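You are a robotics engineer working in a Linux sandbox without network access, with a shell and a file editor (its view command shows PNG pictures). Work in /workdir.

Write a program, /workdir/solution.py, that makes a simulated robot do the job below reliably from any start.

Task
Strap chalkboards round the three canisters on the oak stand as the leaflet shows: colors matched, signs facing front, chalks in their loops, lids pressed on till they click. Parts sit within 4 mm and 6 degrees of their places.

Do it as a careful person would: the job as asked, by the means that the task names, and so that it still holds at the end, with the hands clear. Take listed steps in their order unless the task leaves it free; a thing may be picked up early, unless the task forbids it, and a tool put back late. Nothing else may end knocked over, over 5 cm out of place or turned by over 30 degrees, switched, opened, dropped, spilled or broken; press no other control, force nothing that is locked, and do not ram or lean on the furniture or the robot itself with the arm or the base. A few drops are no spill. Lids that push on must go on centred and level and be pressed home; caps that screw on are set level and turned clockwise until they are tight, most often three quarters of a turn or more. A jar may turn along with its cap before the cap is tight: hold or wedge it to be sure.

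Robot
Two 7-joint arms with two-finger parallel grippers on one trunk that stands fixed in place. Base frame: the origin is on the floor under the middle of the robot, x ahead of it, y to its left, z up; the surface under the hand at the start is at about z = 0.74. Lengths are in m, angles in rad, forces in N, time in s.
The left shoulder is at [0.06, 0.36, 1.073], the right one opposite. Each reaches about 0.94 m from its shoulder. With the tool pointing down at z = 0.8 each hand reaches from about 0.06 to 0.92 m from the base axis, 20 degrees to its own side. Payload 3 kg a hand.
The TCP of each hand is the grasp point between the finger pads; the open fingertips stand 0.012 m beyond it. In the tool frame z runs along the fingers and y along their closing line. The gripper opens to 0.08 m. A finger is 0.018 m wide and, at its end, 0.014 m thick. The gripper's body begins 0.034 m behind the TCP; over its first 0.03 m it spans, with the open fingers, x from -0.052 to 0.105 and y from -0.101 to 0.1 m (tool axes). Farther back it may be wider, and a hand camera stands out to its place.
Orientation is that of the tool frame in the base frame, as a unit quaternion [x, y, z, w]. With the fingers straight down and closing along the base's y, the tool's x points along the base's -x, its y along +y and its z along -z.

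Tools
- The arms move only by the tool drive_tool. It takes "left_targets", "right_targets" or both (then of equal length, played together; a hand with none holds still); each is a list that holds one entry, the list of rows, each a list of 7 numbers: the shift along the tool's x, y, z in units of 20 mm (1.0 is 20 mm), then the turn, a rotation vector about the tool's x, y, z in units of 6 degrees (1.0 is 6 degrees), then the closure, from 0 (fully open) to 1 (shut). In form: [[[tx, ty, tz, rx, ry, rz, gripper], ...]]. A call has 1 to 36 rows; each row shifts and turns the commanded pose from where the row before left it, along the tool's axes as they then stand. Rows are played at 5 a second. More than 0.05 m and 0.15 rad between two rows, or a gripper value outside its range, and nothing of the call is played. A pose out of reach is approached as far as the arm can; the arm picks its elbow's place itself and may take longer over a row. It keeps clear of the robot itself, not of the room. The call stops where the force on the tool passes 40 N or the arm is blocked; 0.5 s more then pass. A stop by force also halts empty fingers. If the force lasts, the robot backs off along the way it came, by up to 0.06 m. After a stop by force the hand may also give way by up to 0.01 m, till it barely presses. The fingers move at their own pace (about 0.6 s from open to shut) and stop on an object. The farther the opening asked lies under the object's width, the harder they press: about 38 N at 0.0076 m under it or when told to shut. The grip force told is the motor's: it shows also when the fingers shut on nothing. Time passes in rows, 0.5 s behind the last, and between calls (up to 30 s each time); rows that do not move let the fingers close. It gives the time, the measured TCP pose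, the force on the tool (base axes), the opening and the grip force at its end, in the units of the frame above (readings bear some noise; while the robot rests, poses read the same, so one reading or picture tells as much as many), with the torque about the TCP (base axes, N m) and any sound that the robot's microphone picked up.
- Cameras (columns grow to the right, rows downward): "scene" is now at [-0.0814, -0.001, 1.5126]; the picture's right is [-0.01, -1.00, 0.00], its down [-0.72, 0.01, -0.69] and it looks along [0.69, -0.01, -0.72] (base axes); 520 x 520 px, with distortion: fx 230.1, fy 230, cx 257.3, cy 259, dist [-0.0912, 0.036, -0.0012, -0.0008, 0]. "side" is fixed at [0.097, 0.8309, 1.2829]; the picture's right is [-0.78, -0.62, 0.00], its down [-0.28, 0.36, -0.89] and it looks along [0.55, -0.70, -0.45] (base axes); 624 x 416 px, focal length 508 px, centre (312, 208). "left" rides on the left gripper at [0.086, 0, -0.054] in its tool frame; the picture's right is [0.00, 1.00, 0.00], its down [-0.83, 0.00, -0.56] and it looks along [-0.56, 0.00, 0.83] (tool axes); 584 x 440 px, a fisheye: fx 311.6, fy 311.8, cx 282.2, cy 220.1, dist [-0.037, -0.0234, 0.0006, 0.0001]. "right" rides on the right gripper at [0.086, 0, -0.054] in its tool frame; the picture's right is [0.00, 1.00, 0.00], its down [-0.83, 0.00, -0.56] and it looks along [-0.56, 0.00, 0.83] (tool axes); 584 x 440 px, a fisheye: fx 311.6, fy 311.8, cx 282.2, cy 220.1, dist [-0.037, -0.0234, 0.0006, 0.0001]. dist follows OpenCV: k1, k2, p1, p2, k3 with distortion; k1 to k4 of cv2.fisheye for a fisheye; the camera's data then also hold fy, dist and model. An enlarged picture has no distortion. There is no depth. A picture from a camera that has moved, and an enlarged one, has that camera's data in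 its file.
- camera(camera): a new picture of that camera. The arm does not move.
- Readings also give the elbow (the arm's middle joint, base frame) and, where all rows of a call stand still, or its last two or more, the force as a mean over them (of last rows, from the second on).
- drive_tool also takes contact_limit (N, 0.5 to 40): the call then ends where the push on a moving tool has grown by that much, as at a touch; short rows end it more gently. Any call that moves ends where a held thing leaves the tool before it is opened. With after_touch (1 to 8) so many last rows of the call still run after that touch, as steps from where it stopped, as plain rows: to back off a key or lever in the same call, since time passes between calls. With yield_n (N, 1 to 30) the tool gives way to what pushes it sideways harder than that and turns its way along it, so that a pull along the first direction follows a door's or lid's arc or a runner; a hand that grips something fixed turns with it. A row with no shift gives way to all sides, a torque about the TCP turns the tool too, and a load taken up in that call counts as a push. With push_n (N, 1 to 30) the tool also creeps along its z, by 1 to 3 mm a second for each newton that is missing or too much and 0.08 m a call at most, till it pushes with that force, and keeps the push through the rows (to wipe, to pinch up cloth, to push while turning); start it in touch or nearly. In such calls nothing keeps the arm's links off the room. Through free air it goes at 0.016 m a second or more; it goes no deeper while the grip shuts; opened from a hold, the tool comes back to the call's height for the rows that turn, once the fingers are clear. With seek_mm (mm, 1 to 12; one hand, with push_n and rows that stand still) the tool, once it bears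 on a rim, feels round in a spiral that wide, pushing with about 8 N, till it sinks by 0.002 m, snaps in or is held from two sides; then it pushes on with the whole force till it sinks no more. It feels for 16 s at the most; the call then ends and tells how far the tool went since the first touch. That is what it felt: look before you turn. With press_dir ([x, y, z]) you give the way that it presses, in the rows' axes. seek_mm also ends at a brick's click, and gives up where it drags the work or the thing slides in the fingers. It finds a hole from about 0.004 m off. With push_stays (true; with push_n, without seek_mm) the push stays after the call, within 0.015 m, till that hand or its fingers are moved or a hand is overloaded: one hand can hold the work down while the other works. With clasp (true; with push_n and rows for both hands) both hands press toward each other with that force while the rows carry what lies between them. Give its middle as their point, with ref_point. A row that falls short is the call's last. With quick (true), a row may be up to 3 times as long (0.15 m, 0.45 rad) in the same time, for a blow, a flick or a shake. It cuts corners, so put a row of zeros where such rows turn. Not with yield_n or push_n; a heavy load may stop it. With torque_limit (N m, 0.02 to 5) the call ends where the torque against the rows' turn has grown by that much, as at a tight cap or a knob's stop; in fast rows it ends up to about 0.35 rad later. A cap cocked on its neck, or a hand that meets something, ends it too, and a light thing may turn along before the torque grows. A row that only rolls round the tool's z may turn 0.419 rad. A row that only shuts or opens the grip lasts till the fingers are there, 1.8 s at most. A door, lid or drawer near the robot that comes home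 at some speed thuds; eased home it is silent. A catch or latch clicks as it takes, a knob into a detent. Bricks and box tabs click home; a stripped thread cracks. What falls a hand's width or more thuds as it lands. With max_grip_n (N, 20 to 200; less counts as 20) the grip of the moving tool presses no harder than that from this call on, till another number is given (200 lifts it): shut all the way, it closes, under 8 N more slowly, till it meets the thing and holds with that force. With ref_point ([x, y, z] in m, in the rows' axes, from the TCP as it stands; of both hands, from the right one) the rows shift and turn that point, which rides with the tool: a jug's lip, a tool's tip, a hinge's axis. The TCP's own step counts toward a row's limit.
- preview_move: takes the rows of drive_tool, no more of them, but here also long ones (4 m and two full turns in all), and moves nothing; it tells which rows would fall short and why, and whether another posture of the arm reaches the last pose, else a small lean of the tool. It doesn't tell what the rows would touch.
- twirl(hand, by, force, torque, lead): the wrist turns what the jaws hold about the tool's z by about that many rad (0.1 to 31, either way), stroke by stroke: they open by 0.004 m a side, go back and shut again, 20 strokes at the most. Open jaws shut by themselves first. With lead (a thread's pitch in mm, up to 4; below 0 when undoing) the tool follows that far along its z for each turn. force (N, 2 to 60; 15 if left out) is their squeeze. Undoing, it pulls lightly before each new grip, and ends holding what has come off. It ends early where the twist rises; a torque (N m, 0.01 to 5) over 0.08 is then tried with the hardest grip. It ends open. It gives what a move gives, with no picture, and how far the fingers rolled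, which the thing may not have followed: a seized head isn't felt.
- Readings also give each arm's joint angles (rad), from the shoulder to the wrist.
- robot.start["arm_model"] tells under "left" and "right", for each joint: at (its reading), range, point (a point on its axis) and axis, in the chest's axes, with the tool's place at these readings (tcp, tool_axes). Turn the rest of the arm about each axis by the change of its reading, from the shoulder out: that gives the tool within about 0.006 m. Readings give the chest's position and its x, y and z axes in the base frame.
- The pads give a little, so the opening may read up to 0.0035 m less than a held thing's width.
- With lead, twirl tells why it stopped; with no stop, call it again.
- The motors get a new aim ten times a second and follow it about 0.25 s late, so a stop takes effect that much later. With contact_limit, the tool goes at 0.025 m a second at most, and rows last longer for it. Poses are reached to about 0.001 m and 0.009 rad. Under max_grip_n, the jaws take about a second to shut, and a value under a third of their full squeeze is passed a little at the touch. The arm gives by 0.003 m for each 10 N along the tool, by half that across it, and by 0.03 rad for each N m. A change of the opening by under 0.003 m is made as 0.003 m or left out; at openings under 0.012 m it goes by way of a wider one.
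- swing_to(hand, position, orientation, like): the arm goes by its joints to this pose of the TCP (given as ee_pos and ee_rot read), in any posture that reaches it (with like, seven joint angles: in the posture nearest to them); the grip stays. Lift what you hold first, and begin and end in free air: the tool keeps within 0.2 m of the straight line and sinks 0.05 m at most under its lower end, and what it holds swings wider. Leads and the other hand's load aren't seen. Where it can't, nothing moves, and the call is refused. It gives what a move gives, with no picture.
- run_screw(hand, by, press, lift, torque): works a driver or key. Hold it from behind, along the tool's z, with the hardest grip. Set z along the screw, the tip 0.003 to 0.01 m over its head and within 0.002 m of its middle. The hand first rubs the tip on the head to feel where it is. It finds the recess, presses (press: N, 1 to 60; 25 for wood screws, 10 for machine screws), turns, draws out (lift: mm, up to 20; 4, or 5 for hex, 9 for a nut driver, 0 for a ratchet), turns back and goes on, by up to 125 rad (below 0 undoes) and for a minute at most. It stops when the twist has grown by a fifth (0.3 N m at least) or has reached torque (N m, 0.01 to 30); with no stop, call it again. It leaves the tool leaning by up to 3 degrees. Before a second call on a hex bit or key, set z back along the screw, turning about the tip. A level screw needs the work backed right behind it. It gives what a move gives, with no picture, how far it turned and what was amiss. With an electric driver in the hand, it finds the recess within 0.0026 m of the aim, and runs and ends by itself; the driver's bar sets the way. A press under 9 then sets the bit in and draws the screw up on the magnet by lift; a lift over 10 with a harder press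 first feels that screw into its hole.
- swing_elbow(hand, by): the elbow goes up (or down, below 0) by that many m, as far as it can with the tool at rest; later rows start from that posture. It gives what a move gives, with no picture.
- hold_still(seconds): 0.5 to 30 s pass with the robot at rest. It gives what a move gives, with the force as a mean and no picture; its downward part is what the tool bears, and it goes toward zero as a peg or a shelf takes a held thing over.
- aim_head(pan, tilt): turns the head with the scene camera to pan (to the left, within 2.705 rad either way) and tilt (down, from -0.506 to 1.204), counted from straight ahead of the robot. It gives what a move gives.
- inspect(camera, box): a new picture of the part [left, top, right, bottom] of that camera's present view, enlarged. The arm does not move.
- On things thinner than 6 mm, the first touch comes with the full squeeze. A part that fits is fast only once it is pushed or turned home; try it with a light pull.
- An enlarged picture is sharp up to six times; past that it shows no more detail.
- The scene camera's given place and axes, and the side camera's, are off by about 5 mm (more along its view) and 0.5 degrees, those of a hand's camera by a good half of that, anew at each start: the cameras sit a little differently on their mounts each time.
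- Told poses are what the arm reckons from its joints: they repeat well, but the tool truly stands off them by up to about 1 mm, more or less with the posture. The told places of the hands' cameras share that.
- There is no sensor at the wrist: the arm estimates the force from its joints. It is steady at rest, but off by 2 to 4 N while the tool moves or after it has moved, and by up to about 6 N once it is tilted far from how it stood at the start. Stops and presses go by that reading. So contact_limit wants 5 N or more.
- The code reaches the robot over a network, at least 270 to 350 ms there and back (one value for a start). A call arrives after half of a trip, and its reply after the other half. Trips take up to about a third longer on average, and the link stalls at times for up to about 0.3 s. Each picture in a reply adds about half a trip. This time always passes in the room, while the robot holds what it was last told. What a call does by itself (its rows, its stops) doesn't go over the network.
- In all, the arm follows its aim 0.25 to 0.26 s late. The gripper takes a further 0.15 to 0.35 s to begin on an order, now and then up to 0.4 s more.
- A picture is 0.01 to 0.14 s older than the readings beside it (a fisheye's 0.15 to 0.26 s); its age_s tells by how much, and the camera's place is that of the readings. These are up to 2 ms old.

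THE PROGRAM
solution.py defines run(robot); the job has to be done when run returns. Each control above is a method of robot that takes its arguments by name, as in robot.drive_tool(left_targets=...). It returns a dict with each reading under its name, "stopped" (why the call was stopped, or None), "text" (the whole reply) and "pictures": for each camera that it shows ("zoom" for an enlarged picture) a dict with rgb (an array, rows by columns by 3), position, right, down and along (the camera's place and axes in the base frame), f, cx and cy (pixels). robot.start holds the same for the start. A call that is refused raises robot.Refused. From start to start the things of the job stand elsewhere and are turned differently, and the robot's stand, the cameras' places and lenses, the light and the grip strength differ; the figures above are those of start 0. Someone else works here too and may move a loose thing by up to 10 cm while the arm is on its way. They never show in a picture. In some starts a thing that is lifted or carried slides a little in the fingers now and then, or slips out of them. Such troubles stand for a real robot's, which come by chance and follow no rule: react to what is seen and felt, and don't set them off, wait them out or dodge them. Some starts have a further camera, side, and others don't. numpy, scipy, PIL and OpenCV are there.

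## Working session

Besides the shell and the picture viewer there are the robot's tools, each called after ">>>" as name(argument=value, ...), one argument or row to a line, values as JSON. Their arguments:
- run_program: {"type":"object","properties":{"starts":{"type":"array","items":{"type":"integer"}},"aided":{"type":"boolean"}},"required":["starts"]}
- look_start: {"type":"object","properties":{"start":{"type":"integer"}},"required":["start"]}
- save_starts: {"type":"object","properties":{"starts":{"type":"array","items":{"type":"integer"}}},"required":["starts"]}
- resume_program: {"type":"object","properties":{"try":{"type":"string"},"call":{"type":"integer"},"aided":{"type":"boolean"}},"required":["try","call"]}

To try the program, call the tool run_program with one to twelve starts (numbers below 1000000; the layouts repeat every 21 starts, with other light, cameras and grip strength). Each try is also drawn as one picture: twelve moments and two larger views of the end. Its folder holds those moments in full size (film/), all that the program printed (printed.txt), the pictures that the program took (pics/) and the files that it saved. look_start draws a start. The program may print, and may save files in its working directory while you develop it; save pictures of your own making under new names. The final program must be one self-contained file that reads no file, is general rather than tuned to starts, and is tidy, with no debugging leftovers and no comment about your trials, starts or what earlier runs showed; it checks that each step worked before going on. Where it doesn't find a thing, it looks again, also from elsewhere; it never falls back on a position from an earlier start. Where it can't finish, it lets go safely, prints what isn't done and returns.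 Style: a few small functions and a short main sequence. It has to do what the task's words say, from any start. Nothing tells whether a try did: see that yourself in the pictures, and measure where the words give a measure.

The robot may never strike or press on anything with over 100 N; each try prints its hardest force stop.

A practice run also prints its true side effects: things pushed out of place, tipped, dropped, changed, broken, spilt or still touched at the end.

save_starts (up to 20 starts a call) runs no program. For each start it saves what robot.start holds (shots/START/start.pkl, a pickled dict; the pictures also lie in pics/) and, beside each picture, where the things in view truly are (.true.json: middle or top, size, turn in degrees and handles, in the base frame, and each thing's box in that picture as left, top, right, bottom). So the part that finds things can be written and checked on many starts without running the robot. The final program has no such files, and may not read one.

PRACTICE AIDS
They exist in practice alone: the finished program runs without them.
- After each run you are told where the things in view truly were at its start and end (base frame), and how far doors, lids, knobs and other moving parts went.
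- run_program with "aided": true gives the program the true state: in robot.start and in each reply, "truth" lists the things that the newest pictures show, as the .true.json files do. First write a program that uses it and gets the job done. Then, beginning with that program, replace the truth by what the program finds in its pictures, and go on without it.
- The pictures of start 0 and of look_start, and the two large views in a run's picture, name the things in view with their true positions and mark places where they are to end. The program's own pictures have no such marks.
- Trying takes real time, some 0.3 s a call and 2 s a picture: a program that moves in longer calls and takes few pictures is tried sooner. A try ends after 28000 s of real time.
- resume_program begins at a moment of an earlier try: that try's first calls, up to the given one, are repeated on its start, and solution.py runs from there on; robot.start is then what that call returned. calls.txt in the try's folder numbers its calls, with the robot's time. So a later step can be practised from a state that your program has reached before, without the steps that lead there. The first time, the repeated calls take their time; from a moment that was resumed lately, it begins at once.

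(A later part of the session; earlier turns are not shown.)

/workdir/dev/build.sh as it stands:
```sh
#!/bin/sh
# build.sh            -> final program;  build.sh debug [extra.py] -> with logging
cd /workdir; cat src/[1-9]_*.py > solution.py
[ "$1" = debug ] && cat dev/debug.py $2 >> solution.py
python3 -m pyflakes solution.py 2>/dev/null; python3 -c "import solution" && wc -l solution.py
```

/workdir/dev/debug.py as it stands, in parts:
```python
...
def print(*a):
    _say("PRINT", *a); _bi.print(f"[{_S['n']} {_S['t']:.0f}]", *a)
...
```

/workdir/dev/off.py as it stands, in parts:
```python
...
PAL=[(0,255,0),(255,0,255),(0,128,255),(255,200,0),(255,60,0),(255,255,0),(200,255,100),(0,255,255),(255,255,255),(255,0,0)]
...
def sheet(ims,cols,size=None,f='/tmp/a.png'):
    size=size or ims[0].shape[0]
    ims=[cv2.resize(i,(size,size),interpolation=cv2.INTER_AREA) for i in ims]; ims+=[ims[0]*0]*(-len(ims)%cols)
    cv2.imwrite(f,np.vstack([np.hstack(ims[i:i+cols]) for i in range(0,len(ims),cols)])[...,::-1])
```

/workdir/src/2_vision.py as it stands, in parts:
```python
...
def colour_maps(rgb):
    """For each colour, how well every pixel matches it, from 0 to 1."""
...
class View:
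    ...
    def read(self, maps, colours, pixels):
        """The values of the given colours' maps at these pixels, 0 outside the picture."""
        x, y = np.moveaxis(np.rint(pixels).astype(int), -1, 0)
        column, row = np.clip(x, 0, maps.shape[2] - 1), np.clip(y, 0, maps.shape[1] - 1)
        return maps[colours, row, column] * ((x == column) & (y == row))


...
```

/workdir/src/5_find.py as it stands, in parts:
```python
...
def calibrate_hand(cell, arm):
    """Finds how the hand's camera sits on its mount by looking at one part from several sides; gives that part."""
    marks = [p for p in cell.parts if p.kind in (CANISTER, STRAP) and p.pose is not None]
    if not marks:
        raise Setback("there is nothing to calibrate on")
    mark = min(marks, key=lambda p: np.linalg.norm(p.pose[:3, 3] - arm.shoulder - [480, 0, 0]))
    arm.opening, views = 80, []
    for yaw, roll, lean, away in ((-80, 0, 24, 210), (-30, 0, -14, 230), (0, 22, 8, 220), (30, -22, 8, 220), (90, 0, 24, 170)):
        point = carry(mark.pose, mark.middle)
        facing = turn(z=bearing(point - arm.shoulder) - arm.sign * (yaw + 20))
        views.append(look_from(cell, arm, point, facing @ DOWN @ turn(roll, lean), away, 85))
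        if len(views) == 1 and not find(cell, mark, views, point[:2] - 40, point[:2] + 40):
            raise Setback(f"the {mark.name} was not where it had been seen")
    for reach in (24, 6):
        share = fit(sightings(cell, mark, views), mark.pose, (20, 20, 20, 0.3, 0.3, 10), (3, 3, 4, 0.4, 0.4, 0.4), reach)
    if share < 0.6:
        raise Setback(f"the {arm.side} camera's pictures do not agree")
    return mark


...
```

>>> run_program(
  starts=[3,12],
  aided=true,
)

```text
start 3: the program ran to its end; ended at 81 s after 30 calls; force stops 0; side effects: none; picture: runs/008_start3/film.png
truly, at the start (base frame, m): oak stand middle [0.735, -0.014, 0.758], turned -98.0 degrees; green enamel canister middle [0.654, 0.254, 0.785], turned -94.0 degrees; leather strap middle [0.827, -0.296, 0.749], turned -97.0 degrees; green bordered chalkboard middle [0.569, -0.083, 0.8], turned -79.0 degrees; yellow chalk middle [0.523, -0.237, 0.776], turned -106.0 degrees; pink enamel canister middle [0.768, 0.249, 0.785], turned -97.0 degrees; leather strap middle [0.696, -0.313, 0.749], turned -104.0 degrees; pink bordered chalkboard middle [0.53, 0.124, 0.8], turned -79.0 degrees; yellow chalk middle [0.512, -0.275, 0.776], turned -106.0 degrees; blue enamel canister middle [0.529, 0.246, 0.785], turned -84.0 degrees; leather strap middle [0.541, -0.448, 0.749], turned -90.0 degrees; blue bordered chalkboard middle [0.549, 0.02, 0.8], turned -79.0 degrees; yellow chalk middle [0.501, -0.313, 0.776], turned -106.0 degrees; green knobbed lid middle [0.801, 0.397, 0.758], turned -22.0 degrees; pink knobbed lid middle [0.539, 0.405, 0.758], turned 117.0 degrees; blue knobbed lid middle [0.675, 0.387, 0.758], turned 36.0 degrees
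truly, at the end (base frame, m): oak stand middle [0.735, -0.014, 0.758], turned -98.0 degrees; green enamel canister middle [0.654, 0.254, 0.785], turned -94.0 degrees; leather strap middle [0.827, -0.296, 0.749], turned -97.0 degrees; green bordered chalkboard middle [0.569, -0.083, 0.8], turned -79.0 degrees; yellow chalk middle [0.523, -0.237, 0.776], turned -106.0 degrees; pink enamel canister middle [0.768, 0.249, 0.785], turned -97.0 degrees; leather strap middle [0.696, -0.313, 0.749], turned -104.0 degrees; pink bordered chalkboard middle [0.53, 0.124, 0.8], turned -79.0 degrees; yellow chalk middle [0.512, -0.275, 0.776], turned -106.0 degrees; blue enamel canister middle [0.529, 0.246, 0.785], turned -84.0 degrees; leather strap middle [0.541, -0.448, 0.749], turned -90.0 degrees; blue bordered chalkboard middle [0.549, 0.02, 0.8], turned -79.0 degrees; yellow chalk middle [0.501, -0.313, 0.776], turned -106.0 degrees; green knobbed lid middle [0.801, 0.397, 0.758], turned -22.0 degrees; pink knobbed lid middle [0.539, 0.405, 0.758], turned 117.0 degrees; blue knobbed lid middle [0.675, 0.387, 0.758], turned 36.0 degrees
[11 39] Setback: the canister (blue) was not where it had been seen
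[17 52] Setback: the canister (blue) was not where it had been seen
[23 64] Setback: the canister (blue) was not where it had been seen
[29 76] Setback: the canister (blue) was not where it had been seen
[30 81] Not done: stand, canister (green), canister (pink), canister (blue), strap (green), strap (pink), strap (blue), chalkboard (green), chalkboard (pink), chalkboard (blue), lid (green), lid (pink), lid (blue), chalk (green), chalk (pink), chalk (blue)

start 12: the program ran to its end; ended at 85 s after 30 calls; force stops 0; side effects: none; picture: runs/008_start12/film.png
truly, at the start (base frame, m): oak stand middle [0.724, -0.03, 0.758], turned -90.0 degrees; green enamel canister middle [0.647, 0.244, 0.785], turned -86.0 degrees; leather strap middle [0.809, -0.321, 0.749], turned -122.0 degrees; green bordered chalkboard middle [0.524, -0.09, 0.8], turned -100.0 degrees; yellow chalk middle [0.521, -0.198, 0.776], turned -106.0 degrees; pink enamel canister middle [0.776, 0.231, 0.785], turned 118.0 degrees; leather strap middle [0.659, -0.346, 0.749], turned -90.0 degrees; pink bordered chalkboard middle [0.558, 0.117, 0.8], turned -100.0 degrees; yellow chalk middle [0.511, -0.237, 0.776], turned -106.0 degrees; blue enamel canister middle [0.526, 0.237, 0.785], turned -83.0 degrees; leather strap middle [0.54, -0.387, 0.749], turned -92.0 degrees; blue bordered chalkboard middle [0.541, 0.013, 0.8], turned -100.0 degrees; yellow chalk middle [0.5, -0.275, 0.776], turned -106.0 degrees; green knobbed lid middle [0.788, 0.366, 0.758], turned 17.0 degrees; pink knobbed lid middle [0.533, 0.386, 0.758], turned 8.0 degrees; blue knobbed lid middle [0.668, 0.377, 0.758], turned -12.0 degrees
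truly, at the end (base frame, m): oak stand middle [0.724, -0.03, 0.758], turned -90.0 degrees; green enamel canister middle [0.647, 0.244, 0.785], turned -86.0 degrees; leather strap middle [0.809, -0.321, 0.749], turned -122.0 degrees; green bordered chalkboard middle [0.524, -0.09, 0.8], turned -100.0 degrees; yellow chalk middle [0.521, -0.198, 0.776], turned -106.0 degrees; pink enamel canister middle [0.776, 0.231, 0.785], turned 118.0 degrees; leather strap middle [0.659, -0.346, 0.749], turned -90.0 degrees; pink bordered chalkboard middle [0.558, 0.117, 0.8], turned -100.0 degrees; yellow chalk middle [0.511, -0.237, 0.776], turned -106.0 degrees; blue enamel canister middle [0.526, 0.237, 0.785], turned -83.0 degrees; leather strap middle [0.54, -0.387, 0.749], turned -92.0 degrees; blue bordered chalkboard middle [0.541, 0.013, 0.8], turned -100.0 degrees; yellow chalk middle [0.5, -0.275, 0.776], turned -106.0 degrees; green knobbed lid middle [0.788, 0.366, 0.758], turned 17.0 degrees; pink knobbed lid middle [0.533, 0.386, 0.758], turned 8.0 degrees; blue knobbed lid middle [0.668, 0.377, 0.758], turned -12.0 degrees
[11 40] Setback: the canister (blue) was not where it had been seen
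[17 53] Setback: the canister (blue) was not where it had been seen
[23 67] Setback: the canister (blue) was not where it had been seen
[29 80] Setback: the canister (blue) was not where it had been seen
[30 85] Not done: stand, canister (green), canister (pink), canister (blue), strap (green), strap (pink), strap (blue), chalkboard (green), chalkboard (pink), chalkboard (blue), lid (green), lid (pink), lid (blue), chalk (green), chalk (pink), chalk (blue)
```

```bash
cd /workdir && cat runs/008_start3/log.txt | head -60; cat dev/off.py; ls runs/008_start3 runs/008_start3/v
```

```text
[  5    6.4]    drive l 14 [ 299.5  700.1 1098.4] F [-0.4 -0.9 -0.9] gap 80.0   
[  6   10.2]    drive r 15 [ 299.9 -699.8 1098.7] F [ 0.2 -0.7 -0.6] gap 80.0   
[  9   10.2] FIND stand True [734.74 -13.78 739.89  -0.28   0.29 -97.39] cpu 5.1
[  9   10.2] FIND canister (green) True [652.07 253.95 739.92  -0.01   0.04  19.03] cpu 0.2
[  9   10.2] FIND canister (pink) True [766.84 249.28 739.91   0.06   0.05  16.32] cpu 0.3
[  9   10.2] FIND canister (blue) True [527.78 245.61 739.84  -0.02  -0.06  21.91] cpu 0.2
[  9   10.2] FIND strap (green) True [ 834.03 -288.04  739.97    0.     -0.02  -96.19] cpu 3.0
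[  9   10.2] FIND strap (pink) True [ 546.44 -440.57  739.99   -0.03   -0.07  -89.85] cpu 3.3
[  9   10.2] FIND strap (blue) True [ 703.75 -306.3   740.01   -0.03   -0.02 -103.34] cpu 3.2
[  9   10.2] FIND chalkboard (green) True [565.47 -83.53 800.     0.07  -0.06 -79.23] cpu 1.5
[  9   10.2] FIND chalkboard (pink) True [525.16 122.37 799.98   0.15  -0.18 -78.99] cpu 2.4
[  9   10.2] FIND chalkboard (blue) True [545.36  19.51 800.01   0.09  -0.07 -79.14] cpu 1.6
[  9   10.2] FIND lid (green) True [798.   396.82 739.97   0.    -0.    24.26] cpu 0.4
[  9   10.2] FIND lid (pink) True [535.77 403.78 739.95  -0.02   0.05  33.32] cpu 0.3
[  9   10.2] FIND lid (blue) True [672.42 386.79 739.96  -0.01   0.03  27.33] cpu 0.4
[  9   10.2] FIND chalk (green) True [ 522.66 -236.54  745.01   -0.      0.01  -21.46] cpu 0.5
[  9   10.2] FIND chalk (pink) True [ 511.59 -274.92  745.02    0.      0.01  -24.97] cpu 0.5
[  9   10.2] FIND chalk (blue) True [ 500.96 -313.58  744.98   -0.01    0.    -28.42] cpu 0.5
[  9   10.2] SURVEY sts:735,-14,-97 cag:652,254,19 cap:767,249,16 cab:528,246,22 stg:834,-288,-96 stp:546,-441,-90 stb:704,-306,-103 chg:565,-84,-79 chp:525,122,-79 chb:545,20,-79 lig:798,397,24 lip:536,404,33 lib:672,387,27 chg:523,-237,-21 chp:512,-275,-25 chb:501,-314,-28 cpu 23.7
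[ 10   39.3]    drive l 17 [541.6 259.5 906.7] F [ 0.2 -0.6  1. ] gap 80.0   
[ 11   39.3] FIND canister (blue) False None cpu 0.0
[ 11   39.3] PRINT Setback: the canister (blue) was not where it had been seen
[ 12   44.0]    drive l 17 [ 299.5  700.4 1098.4] F [-0.2 -0.9 -1.3] gap 80.0   
[ 15   44.0] FIND canister (blue) True [527.64 245.59 739.85  -0.01  -0.05  21.9 ] cpu 0.4
[ 15   44.0] SURVEY sts:735,-14,-97 cag:652,254,19 cap:767,249,16 cab:528,246,22 stg:834,-288,-96 stp:546,-441,-90 stb:704,-306,-103 chg:565,-84,-79 chp:525,122,-79 chb:545,19,-79 lig:798,397,24 lip:536,404,33 lib:672,387,27 chg:523,-237,-21 chp:512,-275,-25 chb:501,-313,-28 cpu 2.1
[ 16   51.6]    drive l 17 [541.7 259.7 906.9] F [ 0.5  0.2 -0.8] gap 80.0   
[ 17   51.6] FIND canister (blue) False None cpu 0.0
[ 17   51.6] PRINT Setback: the canister (blue) was not where it had been seen
[ 18   56.2]    drive l 17 [ 299.3  699.1 1098.6] F [-0.3 -0.1 -0.1] gap 80.0   
[ 21   56.2] FIND canister (blue) True [527.75 245.6  739.85  -0.01  -0.05  21.91] cpu 0.4
[ 21   56.2] SURVEY sts:735,-14,-97 cag:652,254,19 cap:767,249,16 cab:528,246,22 stg:834,-288,-96 stp:546,-441,-90 stb:704,-306,-103 chg:565,-84,-79 chp:525,122,-79 chb:545,19,-79 lig:798,397,24 lip:536,404,33 lib:672,387,27 chg:523,-237,-21 chp:512,-275,-25 chb:501,-313,-28 cpu 2.1
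[ 22   63.9]    drive l 17 [540.8 259.6 906.1] F [0.6 0.  0.6] gap 80.0   
[ 23   63.9] FIND canister (blue) False None cpu 0.0
[ 23   63.9] PRINT Setback: the canister (blue) was not where it had been seen
[ 24   68.7]    drive l 17 [ 300.4  700.3 1098.3] F [-0.7  1.5  0. ] gap 80.0   
[ 27   68.7] FIND canister (blue) True [527.66 245.6  739.85  -0.01  -0.06  21.91] cpu 0.4
[ 27   68.7] SURVEY sts:735,-14,-97 cag:652,254,19 cap:767,249,16 cab:528,246,22 stg:834,-288,-96 stp:547,-441,-90 stb:704,-306,-103 chg:565,-84,-79 chp:525,122,-79 chb:545,20,-79 lig:798,397,24 lip:536,404,33 lib:672,387,27 chg:523,-237,-21 chp:512,-275,-25 chb:501,-313,-28 cpu 2.1
[ 28   76.3]    drive l 17 [540.4 258.8 907.3] F [ 0.  -0.1  0.6] gap 80.0   
[ 29   76.3] FIND canister (blue) False None cpu 0.0
[ 29   76.3] PRINT Setback: the canister (blue) was not where it had been seen
[ 30   81.0]    drive l 17 [ 299.7  700.3 1097.7] F [0.3 1.  0.5] gap 80.0   
[ 30   81.0] PRINT Not done: stand, canister (green), canister (pink), canister (blue), strap (green), strap (pink), strap (blue), chalkboard (green), chalkboard (pink), chalkboard (blue), lid (green), lid (pink), lid (blue), chalk (green), chalk (pink), chalk (blue)
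[ 30   81.0] END cpu 30.693533521
import sys,pickle,json,glob,time
exec(open('/workdir/src/1_model.py').read()+open('/workdir/src/2_vision.py').read())
np.set_printoptions(precision=2,suppress=True,linewidth=160)
class Cam:
    def __init__(s,m=None): s.mount=np.eye(4) if m is None else from_step(np.r_[m[:3]*1e3,np.degrees(m[3:])])
def load(f,cam):
    p=pickle.load(open(f,'rb')); v=View(p,cam); v.rgb=p['rgb']; v.name=f.split('/')[-1][:-4]; v.p=p; return v
PAL=[(0,255,0),(255,0,255),(0,128,255),(255,200,0),(255,60,0),(255,255,0),(200,255,100),(0,255,255),(255,255,255),(255,0,0)]
def overlay(v,parts,scene=(),k=1,im=None):
    im=cv2.resize(v.rgb,None,fx=k,fy=k,interpolation=cv2.INTER_CUBIC) if im is None else im
    for p in parts:
        if p.pose is None: continue
        e=predict_edges(p,v,scene)
        for u,c in zip((v.project(carry(p.pose,e.points))+.5)*k-.5,e.colours):
            cv2.circle(im,(int(u[0]*16),int(u[1]*16)),10,(255,0,0) if c[0]==c[1] else (0,255,0),-1,cv2.LINE_AA,4)
    return im
def classes(v):
    m=v.colours; return (np.array(PAL,np.uint8)[m.argmax(0)]*m.max(0)[...,None]).astype(np.uint8)
def sheet(ims,cols,size=None,f='/tmp/a.png'):
    size=size or ims[0].shape[0]
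    ims=[cv2.resize(i,(size,size),interpolation=cv2.INTER_AREA) for i in ims]; ims+=[ims[0]*0]*(-len(ims)%cols)
    cv2.imwrite(f,np.vstack([np.hstack(ims[i:i+cols]) for i in range(0,len(ims),cols)])[...,::-1])
runs/008_start3:
calls.txt
film
film.png
log.txt
pics
printed.txt
solution.py
v

runs/008_start3/v:
11.png
13.png
14.png
15.png
17.png
19.png
20.png
21.png
23.png
25.png
26.png
27.png
29.png
7.png
8.png
9.png
```

```bash
cd /workdir && cat > /tmp/t.py <<'E'
exec(open('dev/off.py').read())
ims=[]
for s in (3,12):
    rgb=cv2.imread(f'runs/008_start{s}/v/11.png')[...,::-1]
    m=colour_maps(cv2.GaussianBlur(rgb.astype(np.float32),(0,0),1))
    print(rgb.shape)
    ims+=[rgb,(np.array(PAL,np.uint8)[m.argmax(0)]*m.max(0)[...,None]).astype(np.uint8)]
sheet(ims,4,380)
E
python3 /tmp/t.py; ls runs/008_start3/pics | head -20
```

```text
(584, 584, 3)
(584, 584, 3)
000_left.json
000_left.png
000_right.json
000_right.png
000_scene.json
000_scene.png
000_side.json
000_side.png
001_left.json
001_left.png
002_right.json
002_right.png
004_scene.json
004_scene.png
008_zoom.json
008_zoom.png
009_zoom.json
009_zoom.png
010_zoom.json
010_zoom.png
```

View /tmp/a.png

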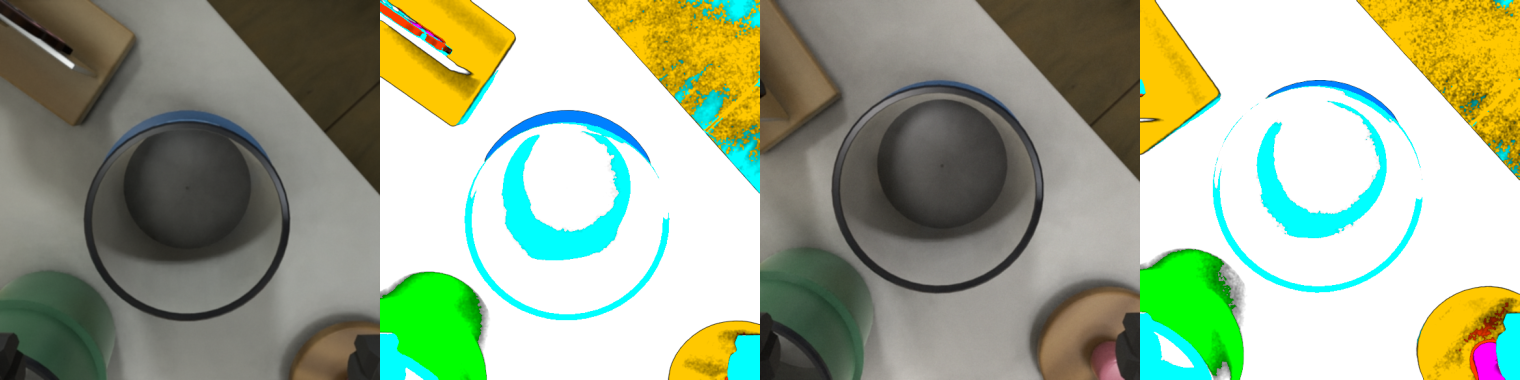

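```bash
cd /workdir && python3 - <<'E'
s=open('src/5_find.py').read()
s=s.replace("((-80, 0, 24, 210), (-30, 0, -14, 230), (0, 22, 8, 220)","((-30, 0, -14, 230), (-80, 0, 24, 210), (0, 22, 8, 220)")
open('src/5_find.py','w').write(s)
E
dev/build.sh debug
```

```text
1040 solution.py
```

>>> run_program(
  starts=[3,12],
  aided=true,
)

```text
start 3: the program ran to its end; ended at 1868 s after 858 calls; force stops 0; side effects: none; picture: runs/009_start3/film.png
truly, at the start (base frame, m): oak stand middle [0.735, -0.014, 0.758], turned -98.0 degrees; green enamel canister middle [0.654, 0.254, 0.785], turned -94.0 degrees; leather strap middle [0.827, -0.296, 0.749], turned -97.0 degrees; green bordered chalkboard middle [0.569, -0.083, 0.8], turned -79.0 degrees; yellow chalk middle [0.523, -0.237, 0.776], turned -106.0 degrees; pink enamel canister middle [0.768, 0.249, 0.785], turned -97.0 degrees; leather strap middle [0.696, -0.313, 0.749], turned -104.0 degrees; pink bordered chalkboard middle [0.53, 0.124, 0.8], turned -79.0 degrees; yellow chalk middle [0.512, -0.275, 0.776], turned -106.0 degrees; blue enamel canister middle [0.529, 0.246, 0.785], turned -84.0 degrees; leather strap middle [0.541, -0.448, 0.749], turned -90.0 degrees; blue bordered chalkboard middle [0.549, 0.02, 0.8], turned -79.0 degrees; yellow chalk middle [0.501, -0.313, 0.776], turned -106.0 degrees; green knobbed lid middle [0.801, 0.397, 0.758], turned -22.0 degrees; pink knobbed lid middle [0.539, 0.405, 0.758], turned 117.0 degrees; blue knobbed lid middle [0.675, 0.387, 0.758], turned 36.0 degrees
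truly, at the end (base frame, m): oak stand middle [0.735, -0.014, 0.758], turned -98.0 degrees; green enamel canister middle [0.746, 0.103, 0.795], turned -106.0 degrees; leather strap middle [0.827, -0.296, 0.749], turned -97.0 degrees; green bordered chalkboard middle [0.568, -0.083, 0.8], turned -79.0 degrees; yellow chalk middle [0.523, -0.237, 0.776], turned -106.0 degrees; pink enamel canister middle [0.73, -0.014, 0.795], turned -121.0 degrees; leather strap middle [0.726, -0.023, 0.811], turned -98.0 degrees; pink bordered chalkboard middle [0.457, 0.112, 0.745], turned -81.0 degrees; yellow chalk middle [0.707, -0.182, 0.836], turned -90.0 degrees; blue enamel canister middle [0.714, -0.128, 0.795], turned -120.0 degrees; leather strap middle [0.709, -0.136, 0.811], turned -99.0 degrees; blue bordered chalkboard middle [0.478, 0.008, 0.745], turned -83.0 degrees; yellow chalk middle [0.723, -0.068, 0.836], turned -87.0 degrees; green knobbed lid middle [0.841, 0.473, 0.758], turned -22.0 degrees; pink knobbed lid middle [0.534, 0.402, 0.758], turned 117.0 degrees; blue knobbed lid middle [0.676, 0.39, 0.758], turned 37.0 degrees
k: the canister (green) is not where it was seen
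[188 431] Setback: the canister (green) is not where it was seen
[208 477] Setback: the canister (green) is not where it was seen
[252 568] Setback: the canister (blue) is not where it was seen
[272 613] Setback: the canister (blue) is not where it was seen
[311 696] Setback: the chalkboard (pink) does not show in the hand as it should
[334 750] Setback: the chalkboard (pink) was not found
[355 797] Setback: the chalkboard (pink) was not found
[376 843] Setback: the chalkboard (pink) was not found
[397 889] Setback: the chalkboard (pink) was not found
[418 935] Setback: the chalkboard (pink) was not found
[436 969] Setback: the chalkboard (blue) does not show in the hand as it should
[458 1021] Setback: the chalkboard (blue) was not found
[479 1067] Setback: the chalkboard (blue) was not found
[500 1113] Setback: the chalkboard (blue) was not found
[521 1159] Setback: the chalkboard (blue) was not found
[537 1192] Setback: no hand can take the chalkboard (blue) to its place
[557 1234] Setback: the lid (green) does not show in the hand as it should
[577 1276] Setback: the lid (green) does not show in the hand as it should
[597 1318] Setback: the lid (green) does not show in the hand as it should
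[618 1361] Setback: the lid (green) does not show in the hand as it should
[635 1400] Setback: the lid (green) does not show in the hand as it should
[647 1423] Setback: the fingers did not get the lid (green)
[661 1452] Setback: the fingers met something above the lid (pink)
[667 1464] Setback: no hand can take the lid (pink) to its place
[681 1501] Setback: the fingers met something above the lid (pink)
[706 1552] Setback: the lid (pink) does not show in the hand as it should
[722 1582] Setback: the fingers met something above the lid (pink)
[743 1629] Setback: the lid (pink) does not show in the hand as it should
[753 1651] Setback: the lid (blue) is not where it was seen
[763 1672] Setback: the lid (blue) is not where it was seen
[773 1694] Setback: the lid (blue) is not where it was seen
[777 1698] Setback: no hand can take the lid (blue) to its place
[791 1738] Setback: the left arm was stopped: stopped in row 4 (left hand): the held thing left the tool; the commanded pose is now the measured one
[814 1786] Setback: the lid (blue) does not show in the hand as it should
[858 1867] Not done: strap (green), chalkboard (green), chalkboard (pink), chalkboard (blue), lid (green), lid (pink), lid (blue), chalk (green)

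start 12: the program ran to its end; ended at 1620 s after 723 calls; force stops 2, the hardest at 40 N; side effects: none; picture: runs/009_start12/film.png
truly, at the start (base frame, m): oak stand middle [0.724, -0.03, 0.758], turned -90.0 degrees; green enamel canister middle [0.647, 0.244, 0.785], turned -86.0 degrees; leather strap middle [0.809, -0.321, 0.749], turned -122.0 degrees; green bordered chalkboard middle [0.524, -0.09, 0.8], turned -100.0 degrees; yellow chalk middle [0.521, -0.198, 0.776], turned -106.0 degrees; pink enamel canister middle [0.776, 0.231, 0.785], turned 118.0 degrees; leather strap middle [0.659, -0.346, 0.749], turned -90.0 degrees; pink bordered chalkboard middle [0.558, 0.117, 0.8], turned -100.0 degrees; yellow chalk middle [0.511, -0.237, 0.776], turned -106.0 degrees; blue enamel canister middle [0.526, 0.237, 0.785], turned -83.0 degrees; leather strap middle [0.54, -0.387, 0.749], turned -92.0 degrees; blue bordered chalkboard middle [0.541, 0.013, 0.8], turned -100.0 degrees; yellow chalk middle [0.5, -0.275, 0.776], turned -106.0 degrees; green knobbed lid middle [0.788, 0.366, 0.758], turned 17.0 degrees; pink knobbed lid middle [0.533, 0.386, 0.758], turned 8.0 degrees; blue knobbed lid middle [0.668, 0.377, 0.758], turned -12.0 degrees
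truly, at the end (base frame, m): oak stand middle [0.724, -0.03, 0.758], turned -90.0 degrees; green enamel canister middle [0.721, 0.086, 0.795], turned -105.0 degrees; leather strap middle [0.809, -0.321, 0.749], turned -122.0 degrees; green bordered chalkboard middle [0.524, -0.09, 0.8], turned -100.0 degrees; yellow chalk middle [0.521, -0.198, 0.776], turned -106.0 degrees; pink enamel canister middle [0.531, 0.387, 0.785], turned 135.0 degrees; leather strap middle [0.658, -0.348, 0.749], turned -86.0 degrees; pink bordered chalkboard middle [0.558, 0.117, 0.8], turned -100.0 degrees; yellow chalk middle [0.511, -0.237, 0.776], turned -106.0 degrees; blue enamel canister middle [0.722, -0.146, 0.795], turned -122.0 degrees; leather strap middle [0.54, -0.387, 0.749], turned -92.0 degrees; blue bordered chalkboard middle [0.541, 0.013, 0.8], turned -100.0 degrees; yellow chalk middle [0.5, -0.275, 0.776], turned -106.0 degrees; green knobbed lid middle [0.786, 0.379, 0.758], turned 18.0 degrees; pink knobbed lid middle [0.531, 0.387, 0.841], turned 7.0 degrees; blue knobbed lid middle [0.668, 0.377, 0.758], turned -12.0 degrees

[214 512] Setback: the canister (green) is not where it was seen
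[235 561] Setback: the canister (pink) is not where it was seen
[253 606] Setback: the canister (pink) is not where it was seen
[273 653] Setback: the canister (pink) is not where it was seen
[294 702] Setback: the canister (pink) is not where it was seen
[314 749] Setback: the canister (pink) is not where it was seen
[335 798] Setback: the canister (pink) is not where it was seen
[353 842] Setback: the canister (blue) is not where it was seen
[371 886] Setback: the canister (blue) is not where it was seen
[391 932] Setback: the canister (blue) is not where it was seen
[411 979] Setback: the canister (blue) is not where it was seen
[431 1025] Setback: the canister (blue) is not where it was seen
[449 1069] Setback: the canister (blue) is not where it was seen
[470 1116] Setback: the lid (green) does not show in the hand as it should
[490 1160] Setback: the lid (green) does not show in the hand as it should
[513 1207] Setback: the lid (green) does not show in the hand as it should
[532 1249] Setback: the lid (green) does not show in the hand as it should
[554 1296] Setback: the lid (green) does not show in the hand as it should
[575 1340] Setback: the lid (green) does not show in the hand as it should
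[633 1429] Setback: the left arm was stopped: stopped in row 20 (left hand): the force on the tool passed its limit at 40 N (the readings are from after the stop); the commanded pose is now the measured one
[641 1445] Setback: the lid (pink) is not where it was seen
[649 1462] Setback: the lid (pink) is not where it was seen
[657 1479] Setback: the lid (pink) is not where it was seen
[665 1495] Setback: the lid (pink) is not where it was seen
[673 1512] Setback: the lid (pink) is not where it was seen
[681 1528] Setback: the lid (blue) is not where it was seen
[689 1546] Setback: the lid (blue) is not where it was seen
[697 1563] Setback: the lid (blue) is not where it was seen
[706 1582] Setback: the left arm was stopped: stopped in row 1 (left hand): the force on the tool passed its limit at 40 N (the readings are from after the stop); the commanded pose is now the measured one
[714 1599] Setback: the lid (blue) is not where it was seen
[722 1616] Setback: the lid (blue) is not where it was seen
[723 1620] Not done: strap (green), strap (pink), strap (blue), chalkboard (green), chalkboard (pink), chalkboard (blue), lid (green), lid (pink), lid (blue), chalk (green), chalk (pink), chalk (blue)
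```

```bash
cd /workdir && grep -v "FIND" runs/009_start3/log.txt | cut -c1-230 | sed -n 1,130p
```

```text
[  5    6.2]    drive l 14 [ 299.5  699.9 1098.1] F [-0.7 -1.3 -0.9] gap 80.0   
[  6   10.1]    drive r 15 [ 299.7 -699.7 1098.7] F [ 0.5 -1.6 -0.6] gap 80.0   
[  9   10.1] SURVEY sts:735,-14,-97 cag:652,254,19 cap:767,249,16 cab:528,246,22 stg:834,-288,-96 stp:546,-441,-90 stb:703,-306,-103 chg:565,-84,-79 chp:525,122,-79 chb:545,19,-79 lig:798,397,24 lip:536,404,33 lib:672,387,27 chg:5
[ 10   36.5]    drive l 16 [453.7 249.8 906.5] F [-1.  -0.3 -0.8] gap 80.0   
[ 11   36.5]  fit#89 canister (blue) left [11] share 0.80 moved [-1.39 -1.11  1.91  0.03 -0.02  0.  ] at [534.19 244.56 741.91   0.03  -0.02  -3.3 ]
[ 11   36.5]  fit#90 canister (blue) left [11] share 0.06 moved [ 0.37  0.36 -0.39 -0.05  0.26 -0.02] at [516.1  205.81 739.61  -0.01   0.27 -17.58]
[ 11   36.5]  fit#91 canister (blue) left [11] share 0.04 moved [ 2.25 -1.65 -0.15 -0.07  0.07  0.  ] at [514.13 280.33 739.85  -0.07   0.07   9.41]
[ 11   36.5]  fit#92 canister (blue) left [11] share 0.06 moved [ 0.66 -3.75 -0.11  0.01  0.06 -0.  ] at [536.66 269.92 739.89   0.01   0.06   5.64]
[ 12   40.7]    drive l 12 [548.3 258.7 909.3] F [-0.7 -0.6  1. ] gap 80.0   
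[ 14   44.9]    drive l 14 [544.8 296.1 909. ] F [ 0.3 -1.1  0.6] gap 80.0   
[ 16   48.2]    drive l 10 [481.5 239.3 908.6] F [-1.2  1.3 -0.6] gap 80.0   
[ 18   51.7]    drive l 11 [518.7 221.6 868.8] F [-0.9  2.  -1. ] gap 80.0   
[ 19   51.7]  fit#93 canister (blue) left [11, 13, 15, 17, 19] share 0.83 moved [-5.71  1.51 -1.89  0.06  0.19 -0.05] at [528.57 246.4  740.03   0.09   0.16  -3.34]
[ 19   51.7]  mount left [ 0.49 -3.7  -2.84  0.38  0.24 -0.06] share 0.83
[ 19   51.7]  fit#94 canister (blue) left [11, 13, 15, 17, 19] share 0.83 moved [-0.02 -0.01 -0.02 -0.01  0.02 -0.  ] at [528.55 246.39 740.     0.09   0.18  -3.34]
[ 19   51.7]  mount left [ 0.47 -3.67 -2.83  0.39  0.25 -0.07] share 0.83
[ 20   59.1]    drive l 25 [ 298.7  699.8 1097.8] F [-0.4 -0.3  0.1] gap 80.0   
[ 21   62.7]    drive r 14 [ 472.  -423.3  871. ] F [-0.7 -2.2  1.8] gap 80.0   
[ 22   62.7]  fit#95 strap (pink) right [22] share 0.91 moved [ 2.43  1.09 -2.7  -0.33  0.04 -3.96] at [ 547.08 -439.24  737.3    -0.24    0.28  -90.18]
[ 22   62.7]  fit#96 strap (pink) right [22] share 0.09 moved [ 4.89  0.58  0.09  0.01 -0.07 -2.34] at [ 536.85 -416.78  740.09   -0.02   -0.07  -61.26]
[ 22   62.7]  fit#97 strap (pink) right [22] share 0.05 moved [-3.33 -1.28 -0.06  0.01 -0.01  4.28] at [ 538.8  -465.46  739.94   -0.01   -0.02 -122.7 ]
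[ 22   62.7]  fit#98 strap (pink) right [22] share 0.07 moved [ 4.04 -0.86 -0.18 -0.1  -0.01 -3.01] at [ 509.81 -481.84  739.82   -0.05    0.13 -157.64]
[ 23   66.8]    drive r 11 [ 548.9 -466.9  867.9] F [-1.1 -2.2  0.6] gap 80.0   
[ 25   70.9]    drive r 14 [ 515.4 -403.   868.3] F [ 0.7 -3.3  1.5] gap 80.0   
[ 27   74.0]    drive r 9 [ 559.9 -497.3  868.3] F [-0.8 -1.4  0.4] gap 80.0   
[ 29   77.6]    drive r 12 [ 538.5 -419.9  828.4] F [-1.1 -2.3  0.4] gap 80.0   
[ 30   77.6]  fit#99 strap (pink) right [22, 24, 26, 28, 30] share 0.88 moved [ 1.26 -3.3   2.75  0.23  0.26 -0.86] at [ 543.79 -440.49  740.06    0.14    0.31  -91.03]
[ 30   77.6]  mount right [-1.31 -0.   -4.2  -0.03 -0.19  0.82] share 0.88
[ 30   77.6]  fit#100 strap (pink) right [22, 24, 26, 28, 30] share 0.88 moved [-0.    0.04  0.05  0.08  0.15 -0.31] at [ 543.83 -440.49  740.11    0.32    0.35  -91.34]
[ 30   77.6]  mount right [-1.27 -0.05 -4.24 -0.04 -0.2   1.17] share 0.88
[ 31   84.3]    drive r 23 [ 300.3 -700.1 1098.4] F [-0.8 -0.9 -1.1] gap 80.0   
[ 31   84.3]  mount scene [ 0.73 -1.13 -2.15 -0.05 -0.02  0.24] share 0.82
[ 31   84.3]  mount scene [ 1.41 -1.87 -2.22 -0.1  -0.05  0.25] share 0.82
[ 34   84.3] SURVEY sts:734,-14,-98 cag:654,254,19 cap:768,249,16 cab:529,246,-3 stg:832,-289,-96 stp:544,-440,-90 stb:702,-307,-104 chg:565,-84,-79 chp:526,123,-79 chb:545,19,-79 lig:800,398,24 lip:537,406,33 lib:674,388,27 chg:5
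[ 37   84.3] SURVEY sts:734,-14,-98 cag:654,255,19 cap:768,249,16 cab:529,247,-3 stg:832,-289,-96 stp:544,-440,-90 stb:702,-307,-104 chg:565,-84,-79 chp:526,123,-79 chb:545,19,-79 lig:800,398,24 lip:538,406,33 lib:675,388,27 chg:5
[ 37   84.3] PLAN_PART canister (green) cost 0.0 left (3, 0) on stand goal [745.32 101.29 750.64   0.49   0.03 112.47] cpu 0.1
[ 38  112.2]    drive l 19 [622.1 232.3 882.3] F [ 0.6 -0.2  0.4] gap 15.0   
[ 39  112.2]  fit#198 canister (green) left [39] share 0.74 moved [-0.07  0.22  0.02 -0.03 -0.1  -0.  ] at [653.45 254.36 740.     0.17  -0.21 124.29]
[ 40  113.8]    drive l 1 [621.4 232.3 848.4] F [-0.7 -1.   0.5] gap 15.0   
[ 41  115.8]    drive l 6 [621.8 233.2 820.9] F [-0.5 -0.6  0.9] gap 15.0 {'contact_limit': 8}  
[ 42  118.0]    drive l 5 [622.1 232.4 821.5] F [ 0.  -1.1  1.4] gap 3.8   
[ 43  119.6]    drive l 4 [620.8 232.6 865.9] F [-1.2  0.3 -2.6] gap 3.8   
[ 44  122.8]    drive l 12 [710.8  87.4 862.1] F [-0.9  0.3 -1.3] gap 3.8   
[ 45  122.8]  fit#199 canister (green) left [45] share 0.84 moved [-0.28 -0.33  0.6   1.16  0.32  0.2 ] at [743.75 101.14 779.66   1.51   0.91 112.63]
[ 45  122.8]  fit#200 canister (green) left [45] share 0.84 moved [-0.81 -0.26  1.37  0.66  0.49  0.04] at [744.54 101.28 779.21   1.36   0.3  112.79]
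[ 45  122.8]  fit#201 stand left [45] share 0.94 moved [-0.7  -1.53 -0.73  0.04  0.17 -0.34] at [732.59 -13.29 739.57   0.03   0.54 -97.87]
[ 46  124.4]    drive l 1 [710.1  88.9 843.4] F [-0.6  0.4 -0.9] gap 3.8   
[ 47  125.4]    drive l 1 [709.9  88.9 843.5] F [-0.5  0.6 -0.9] gap 3.8   
[ 48  126.4]    drive l 1 [710.   87.6 844. ] F [-0.4  0.4 -1.5] gap 3.8   
[ 49  127.4]    drive l 1 [710.   87.6 844. ] F [-0.5  0.5 -1.5] gap 3.8   
[ 50  129.6]    drive l 7 [709.8  88.4 831.3] F [-0.4  0.3  1.9] gap 3.8 {'contact_limit': 6}  
[ 50  129.6] LOWER True off [ 0.03  0.17 -0.62] cpu 0.0
[ 51  131.8]    drive l 5 [709.8  88.7 830.4] F [-0.1  0.1  0.4] gap 14.9   
[ 52  133.3]    drive l 4 [710.   88.5 885.7] F [-0.7  0.4 -0.8] gap 14.9   
[ 53  133.3]  fit#202 canister (green) left [53] share 0.84 moved [ 0.06 -0.81  0.27 -0.05  0.32 -0.  ] at [745.68 102.64 750.07   0.09  -0.29 111.81]
[ 53  133.3] MISFIT canister (green) 1.07 [-0.69  1.04 -0.19  0.38 -0.07  0.  ] cpu 0.0
[ 54  139.1]    drive l 22 [ 300.5  701.7 1096.2] F [-1.2 -0.2 -1. ] gap 14.9   
[ 57  139.1] SURVEY sts:733,-13,-98 cap:768,249,16 cab:529,247,-3 stg:832,-289,-96 stp:544,-440,-90 stb:702,-307,-104 chg:565,-84,-79 chp:526,123,-79 chb:545,19,-79 lig:800,398,24 lip:538,406,33 lib:674,388,27 chg:521,-237,-22 chp
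[ 57  139.1] PLAN_PART canister (pink) cost 0.0 left (3, 0) on stand goal [728.67 -12.81 749.59   0.53  -0.1   97.13] cpu 0.1
[ 58  147.4]    drive l 21 [735.7 228.7 881.6] F [-1.9  0.2 -0.3] gap 14.9   
[ 59  147.4]  fit#218 canister (pink) left [59] share 0.89 moved [-0.36  0.4   0.4  -0.09 -0.08  0.  ] at [768.11 248.77 740.44   0.19  -0.23 121.4 ]
[ 60  149.1]    drive l 1 [735.3 228.  848.4] F [-1.3  0.  -0.6] gap 14.9   
[ 61  151.1]    drive l 6 [734.8 228.6 823. ] F [ 0.  -0.3  1.3] gap 14.9 {'contact_limit': 8}  
[ 62  153.3]    drive l 5 [734.9 228.6 822.9] F [ 0.2 -0.8  1.5] gap 4.0   
[ 63  154.9]    drive l 4 [736.2 228.8 867.4] F [-1.   0.  -1.9] gap 4.0   
[ 64  158.8]    drive l 15 [690.9 -18.2 861.7] F [-0.4 -0.1 -1.9] gap 4.0   
[ 65  158.8]  fit#219 canister (pink) left [65] share 0.86 moved [-0.64 -0.57 -0.04  0.82  0.26  0.45] at [727.35 -13.85 778.42   1.38   0.38  96.98]
[ 65  158.8]  fit#220 canister (pink) left [65] share 0.84 moved [-1.59 -0.45  0.59  0.43  0.43  0.08] at [728.07 -14.22 778.04   1.23  -0.07  97.36]
[ 65  158.8]  fit#221 stand left [65] share 0.95 moved [ 0.64  1.25  0.22  0.04 -0.    0.01] at [733.73 -14.1  739.78   0.06   0.5  -97.87]
[ 66  160.4]    drive l 1 [692.2 -18.5 845. ] F [-1.   0.8 -0.2] gap 4.0   
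[ 67  161.4]    drive l 1 [692.2 -18.1 844.5] F [-0.9  0.9 -0.7] gap 4.0   
[ 68  163.7]    drive l 7 [692.8 -18.3 832.8] F [-0.7  1.3  3. ] gap 4.0 {'contact_limit': 6}  
[ 68  163.7] LOWER True off [ 0.71 -0.51  0.28] cpu 0.0
[ 69  165.8]    drive l 5 [692.8 -18.1 831. ] F [-0.3  1.1  0.2] gap 15.0   
[ 70  167.4]    drive l 4 [693.1 -18.2 886.4] F [-0.7  0.6 -0.7] gap 15.0   
[ 71  167.4]  fit#222 canister (pink) left [71] share 0.86 moved [-0.15  0.44  0.34 -0.23  0.14 -0.  ] at [730.22 -14.1  750.48   0.18  -0.36  97.31]
[ 71  167.4] MISFIT canister (pink) 0.83 [0.41 0.47 0.69 0.34 0.02 0.  ] cpu 0.0
[ 72  173.6]    drive l 24 [ 300.4  701.1 1096.9] F [ 0.6 -1.   0.3] gap 15.0   
[ 75  173.6] SURVEY sts:734,-14,-98 cab:529,247,-3 stg:832,-289,-96 stp:544,-440,-90 stb:702,-307,-103 chg:565,-84,-79 chp:525,123,-79 chb:545,19,-79 lig:800,398,24 lip:538,406,33 lib:675,388,27 chg:521,-237,-22 chp:499,-314,-28 c
[ 75  173.6] PLAN_PART canister (blue) cost 0.0 right (3, 0) on stand goal [ 713.94 -128.53  749.13    0.47    0.01   67.13] cpu 0.1
[ 76  183.6]    drive r 28 [490.7 238.4 882.9] F [-0.9 -2.6  0.5] gap 14.7   
[ 77  183.6]  fit#237 canister (blue) right [77] share 0.72 moved [-1.61 -0.18  0.15  0.36  0.3  -0.  ] at [529.34 245.01 739.93   0.09   0.39 101.65]
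[ 78  185.3]    drive r 1 [492.5 237.1 848.3] F [ 0.2 -0.6 -0.4] gap 14.7   
[ 79  187.3]    drive r 6 [491.5 237.4 822.4] F [-0.2 -1.8  0.4] gap 14.7 {'contact_limit': 8}  
[ 80  189.5]    drive r 5 [491.9 237.5 822.9] F [ 0.3 -2.3  1.4] gap 4.2   
[ 81  191.1]    drive r 4 [492.7 237.4 867.1] F [ 0.1 -1.6 -2.4] gap 4.2   
[ 82  195.4]    drive r 17 [ 678.4 -114.1  860.9] F [-0.2 -1.  -0.3] gap 4.2   
[ 83  195.4]  fit#238 canister (blue) right [83] share 0.93 moved [-0.55  0.69  0.07 -1.23  0.26 -0.39] at [ 712.15 -127.2   777.58    1.44    0.72   67.43]
[ 83  195.4]  fit#239 canister (blue) right [83] share 0.89 moved [-1.25  0.57  0.72 -0.88  0.39 -0.06] at [ 712.86 -127.16  777.17    1.05    0.63   67.11]
[ 83  195.4]  fit#240 stand right [83] share 0.91 moved [ 0.83  2.3   0.1   0.04 -0.11 -0.76] at [735.9  -15.24 739.87  -0.01   0.39 -98.63]
[ 84  197.1]    drive r 1 [ 679.7 -115.   844.7] F [-1.1 -0.9 -1.1] gap 4.2   
[ 85  198.2]    drive r 1 [ 679.4 -115.1  843.8] F [-1.1 -1.3 -1.2] gap 4.2   
[ 86  200.7]    drive r 7 [ 679.1 -114.6  832.7] F [-0.1 -1.9  2.2] gap 4.2 {'contact_limit': 6} STOP stopped in row 7 (right hand): the force on the tool changed by as much as was asked; the commanded pose now lies on the row's l
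[ 86  200.7] LOWER True off [-0.42  0.29  0.7 ] cpu 0.0
[ 87  202.7]    drive r 5 [ 679.1 -114.6  832.7] F [-0.2 -1.5  2.2] gap 15.0   
[ 88  204.2]    drive r 4 [ 678.8 -114.8  886.9] F [-1.1 -1.   0.2] gap 15.0   
[ 89  204.2]  fit#241 canister (blue) right [89] share 0.86 moved [ 0.09  0.95  0.26 -0.1   0.06 -0.  ] at [ 713.03 -128.76  750.33    0.23    0.35   66.51]
[ 89  204.2] MISFIT canister (blue) 1.85 [-0.37 -1.63  0.86 -0.12 -0.27 -0.  ] cpu 0.0
[ 90  209.9]    drive r 21 [ 297.8 -700.9 1094.1] F [ 0.5 -0.7  0.3] gap 15.0   
[ 91  210.8]    drive r 1 [ 300.9 -699.7 1098. ] F [-0.3 -1.3 -0.4] gap 15.0   
[ 94  210.8] SURVEY sts:736,-15,-99 stg:832,-289,-96 stp:544,-440,-90 stb:702,-307,-103 chg:565,-84,-79 chp:525,123,-79 chb:545,19,-79 lig:800,398,24 lip:538,406,33 lib:675,388,27 chg:521,-237,-22 chp:499,-314,-28 chb:510,-275,-25
[ 94  210.8] PLAN_PART strap (green) cost 1.4 right (22.3, 10) on canister (green) goal [745.62 102.41 802.07   0.25   0.16 -97.87] cpu 0.1
[ 95  221.3]    drive r 30 [ 647.9 -293.4  812.7] F [-1.8 -1.1  1.5] gap 34.1   
[ 96  221.3]  fit#255 strap (green) right [96] share 0.97 moved [ 1.18 -0.4   0.3   0.28 -0.09 -1.51] at [ 700.83 -307.75  740.35   -0.04   -0.28 -105.01]
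[ 97  222.8]    drive r 1 [ 647.8 -292.8  779.6] F [-0.2 -2.1  1. ] gap 34.1   
[ 98  223.8]    drive r 1 [ 647.3 -292.9  778.8] F [ 0.  -2.4  0.8] gap 34.1   
[ 99  224.8]    drive r 1 [ 647.3 -293.9  779.2] F [ 0.2 -0.8  1. ] gap 34.1   
[100  225.8]    drive r 1 [ 648.2 -294.1  780.2] F [-1.6 -0.8  0.4] gap 34.1   
[101  227.8]    drive r 6 [ 648.  -293.4  754.3] F [-0.4 -1.1  0.9] gap 34.1 {'contact_limit': 8}  
[102  230.0]    drive r 5 [ 648.  -293.4  754.1] F [-1.5 -1.6  1.3] gap 22.1   
[103  231.6]    drive r 4 [ 647.3 -294.   799.2] F [-0.2 -1.  -1.2] gap 22.1   
[104  236.0]    drive r 18 [690.6 110.2 877.1] F [-0.9 -1.4  0.7] gap 22.1   
[105  236.0]  fit#256 strap (green) right [105] share 0.95 moved [ 0.05 -0.19  0.46 -0.07 -1.3   0.33] at [744.64 102.6  861.57  -0.55   1.04 -98.13]
[105  236.0]  fit#257 strap (green) right [105] share 0.95 moved [ 0.04 -0.2   0.51 -0.09 -1.28  0.33] at [744.65 102.6  861.54  -0.56   1.01 -98.13]
[105  236.0]  fit#258 canister (green) right [105] share 0.00 moved [ 1.18  0.07  0.24  0.18 -0.21  0.  ] at [745.59 101.46 750.3    0.2   -0.15 -97.87]
[106  241.7]    drive r 18 [ 647.9 -294.5  799.4] F [-0.3  0.1 -1.8] gap 22.1   
[107  243.5]    drive r 1 [ 648.3 -293.9  780. ] F [-0.7 -1.6  0. ] gap 22.1   
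[108  247.1]    drive r 14 [ 649.4 -294.7  753.9] F [-1.1 -0.3  3.4] gap 22.1 {'contact_limit': 6}  
[108  247.1] LOWER True off [ 1.03 -0.92 -0.37] cpu 0.0
[109  249.1]    drive r 5 [ 648.9 -294.7  753.6] F [-2.1 -0.4  2.6] gap 33.9   
[110  250.7]    drive r 4 [ 648.5 -294.6  808. ] F [-1.1 -1.6 -2.1] gap 33.9   
[110  250.7] PRINT Setback: the canister (green) is not where it was seen
[111  257.5]    drive r 30 [ 300.5 -701.3 1097.1] F [-0.9 -0.3 -0.6] gap 33.9   
[114  257.5] SURVEY sts:736,-15,-99 stg:703,-307,-103 stp:544,-440,-90 stb:832,-289,-96 chg:565,-84,-79 chp:525,123,-79 chb:545,19,-79 lig:800,398,24 lip:538,406,33 lib:675,388,27 chg:521,-237,-22 chp:499,-314,-28 chb:510,-275,-25
[114  257.5] PLAN_PART strap (green) cost 1.4 right (22.3, 10) on canister (green) goal [745.62 102.41 802.07   0.25   0.16 -97.87] cpu 0.1
[115  267.3]    drive r 30 [ 650.7 -295.6  813.7] F [-1.9 -2.8 -0.1] gap 33.9   
[116  267.3]  fit#272 strap (green) right [116] share 0.97 moved [ 0.86 -0.36  0.14  0.24 -0.07 -1.37] at [ 702.15 -308.01  740.2    -0.07   -0.23 -104.5 ]
[117  269.0]    drive r 1 [ 649.9 -294.4  779.9] F [-0.7 -2.6 -0.6] gap 33.9   
[118  271.0]    drive r 6 [ 649.9 -294.4  754.2] F [-1.8 -1.9  2.9] gap 33.9 {'contact_limit': 8}  
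[119  273.4]    drive r 5 [ 649.8 -294.4  754.3] F [-1.7 -1.7  3. ] gap 22.1   
```

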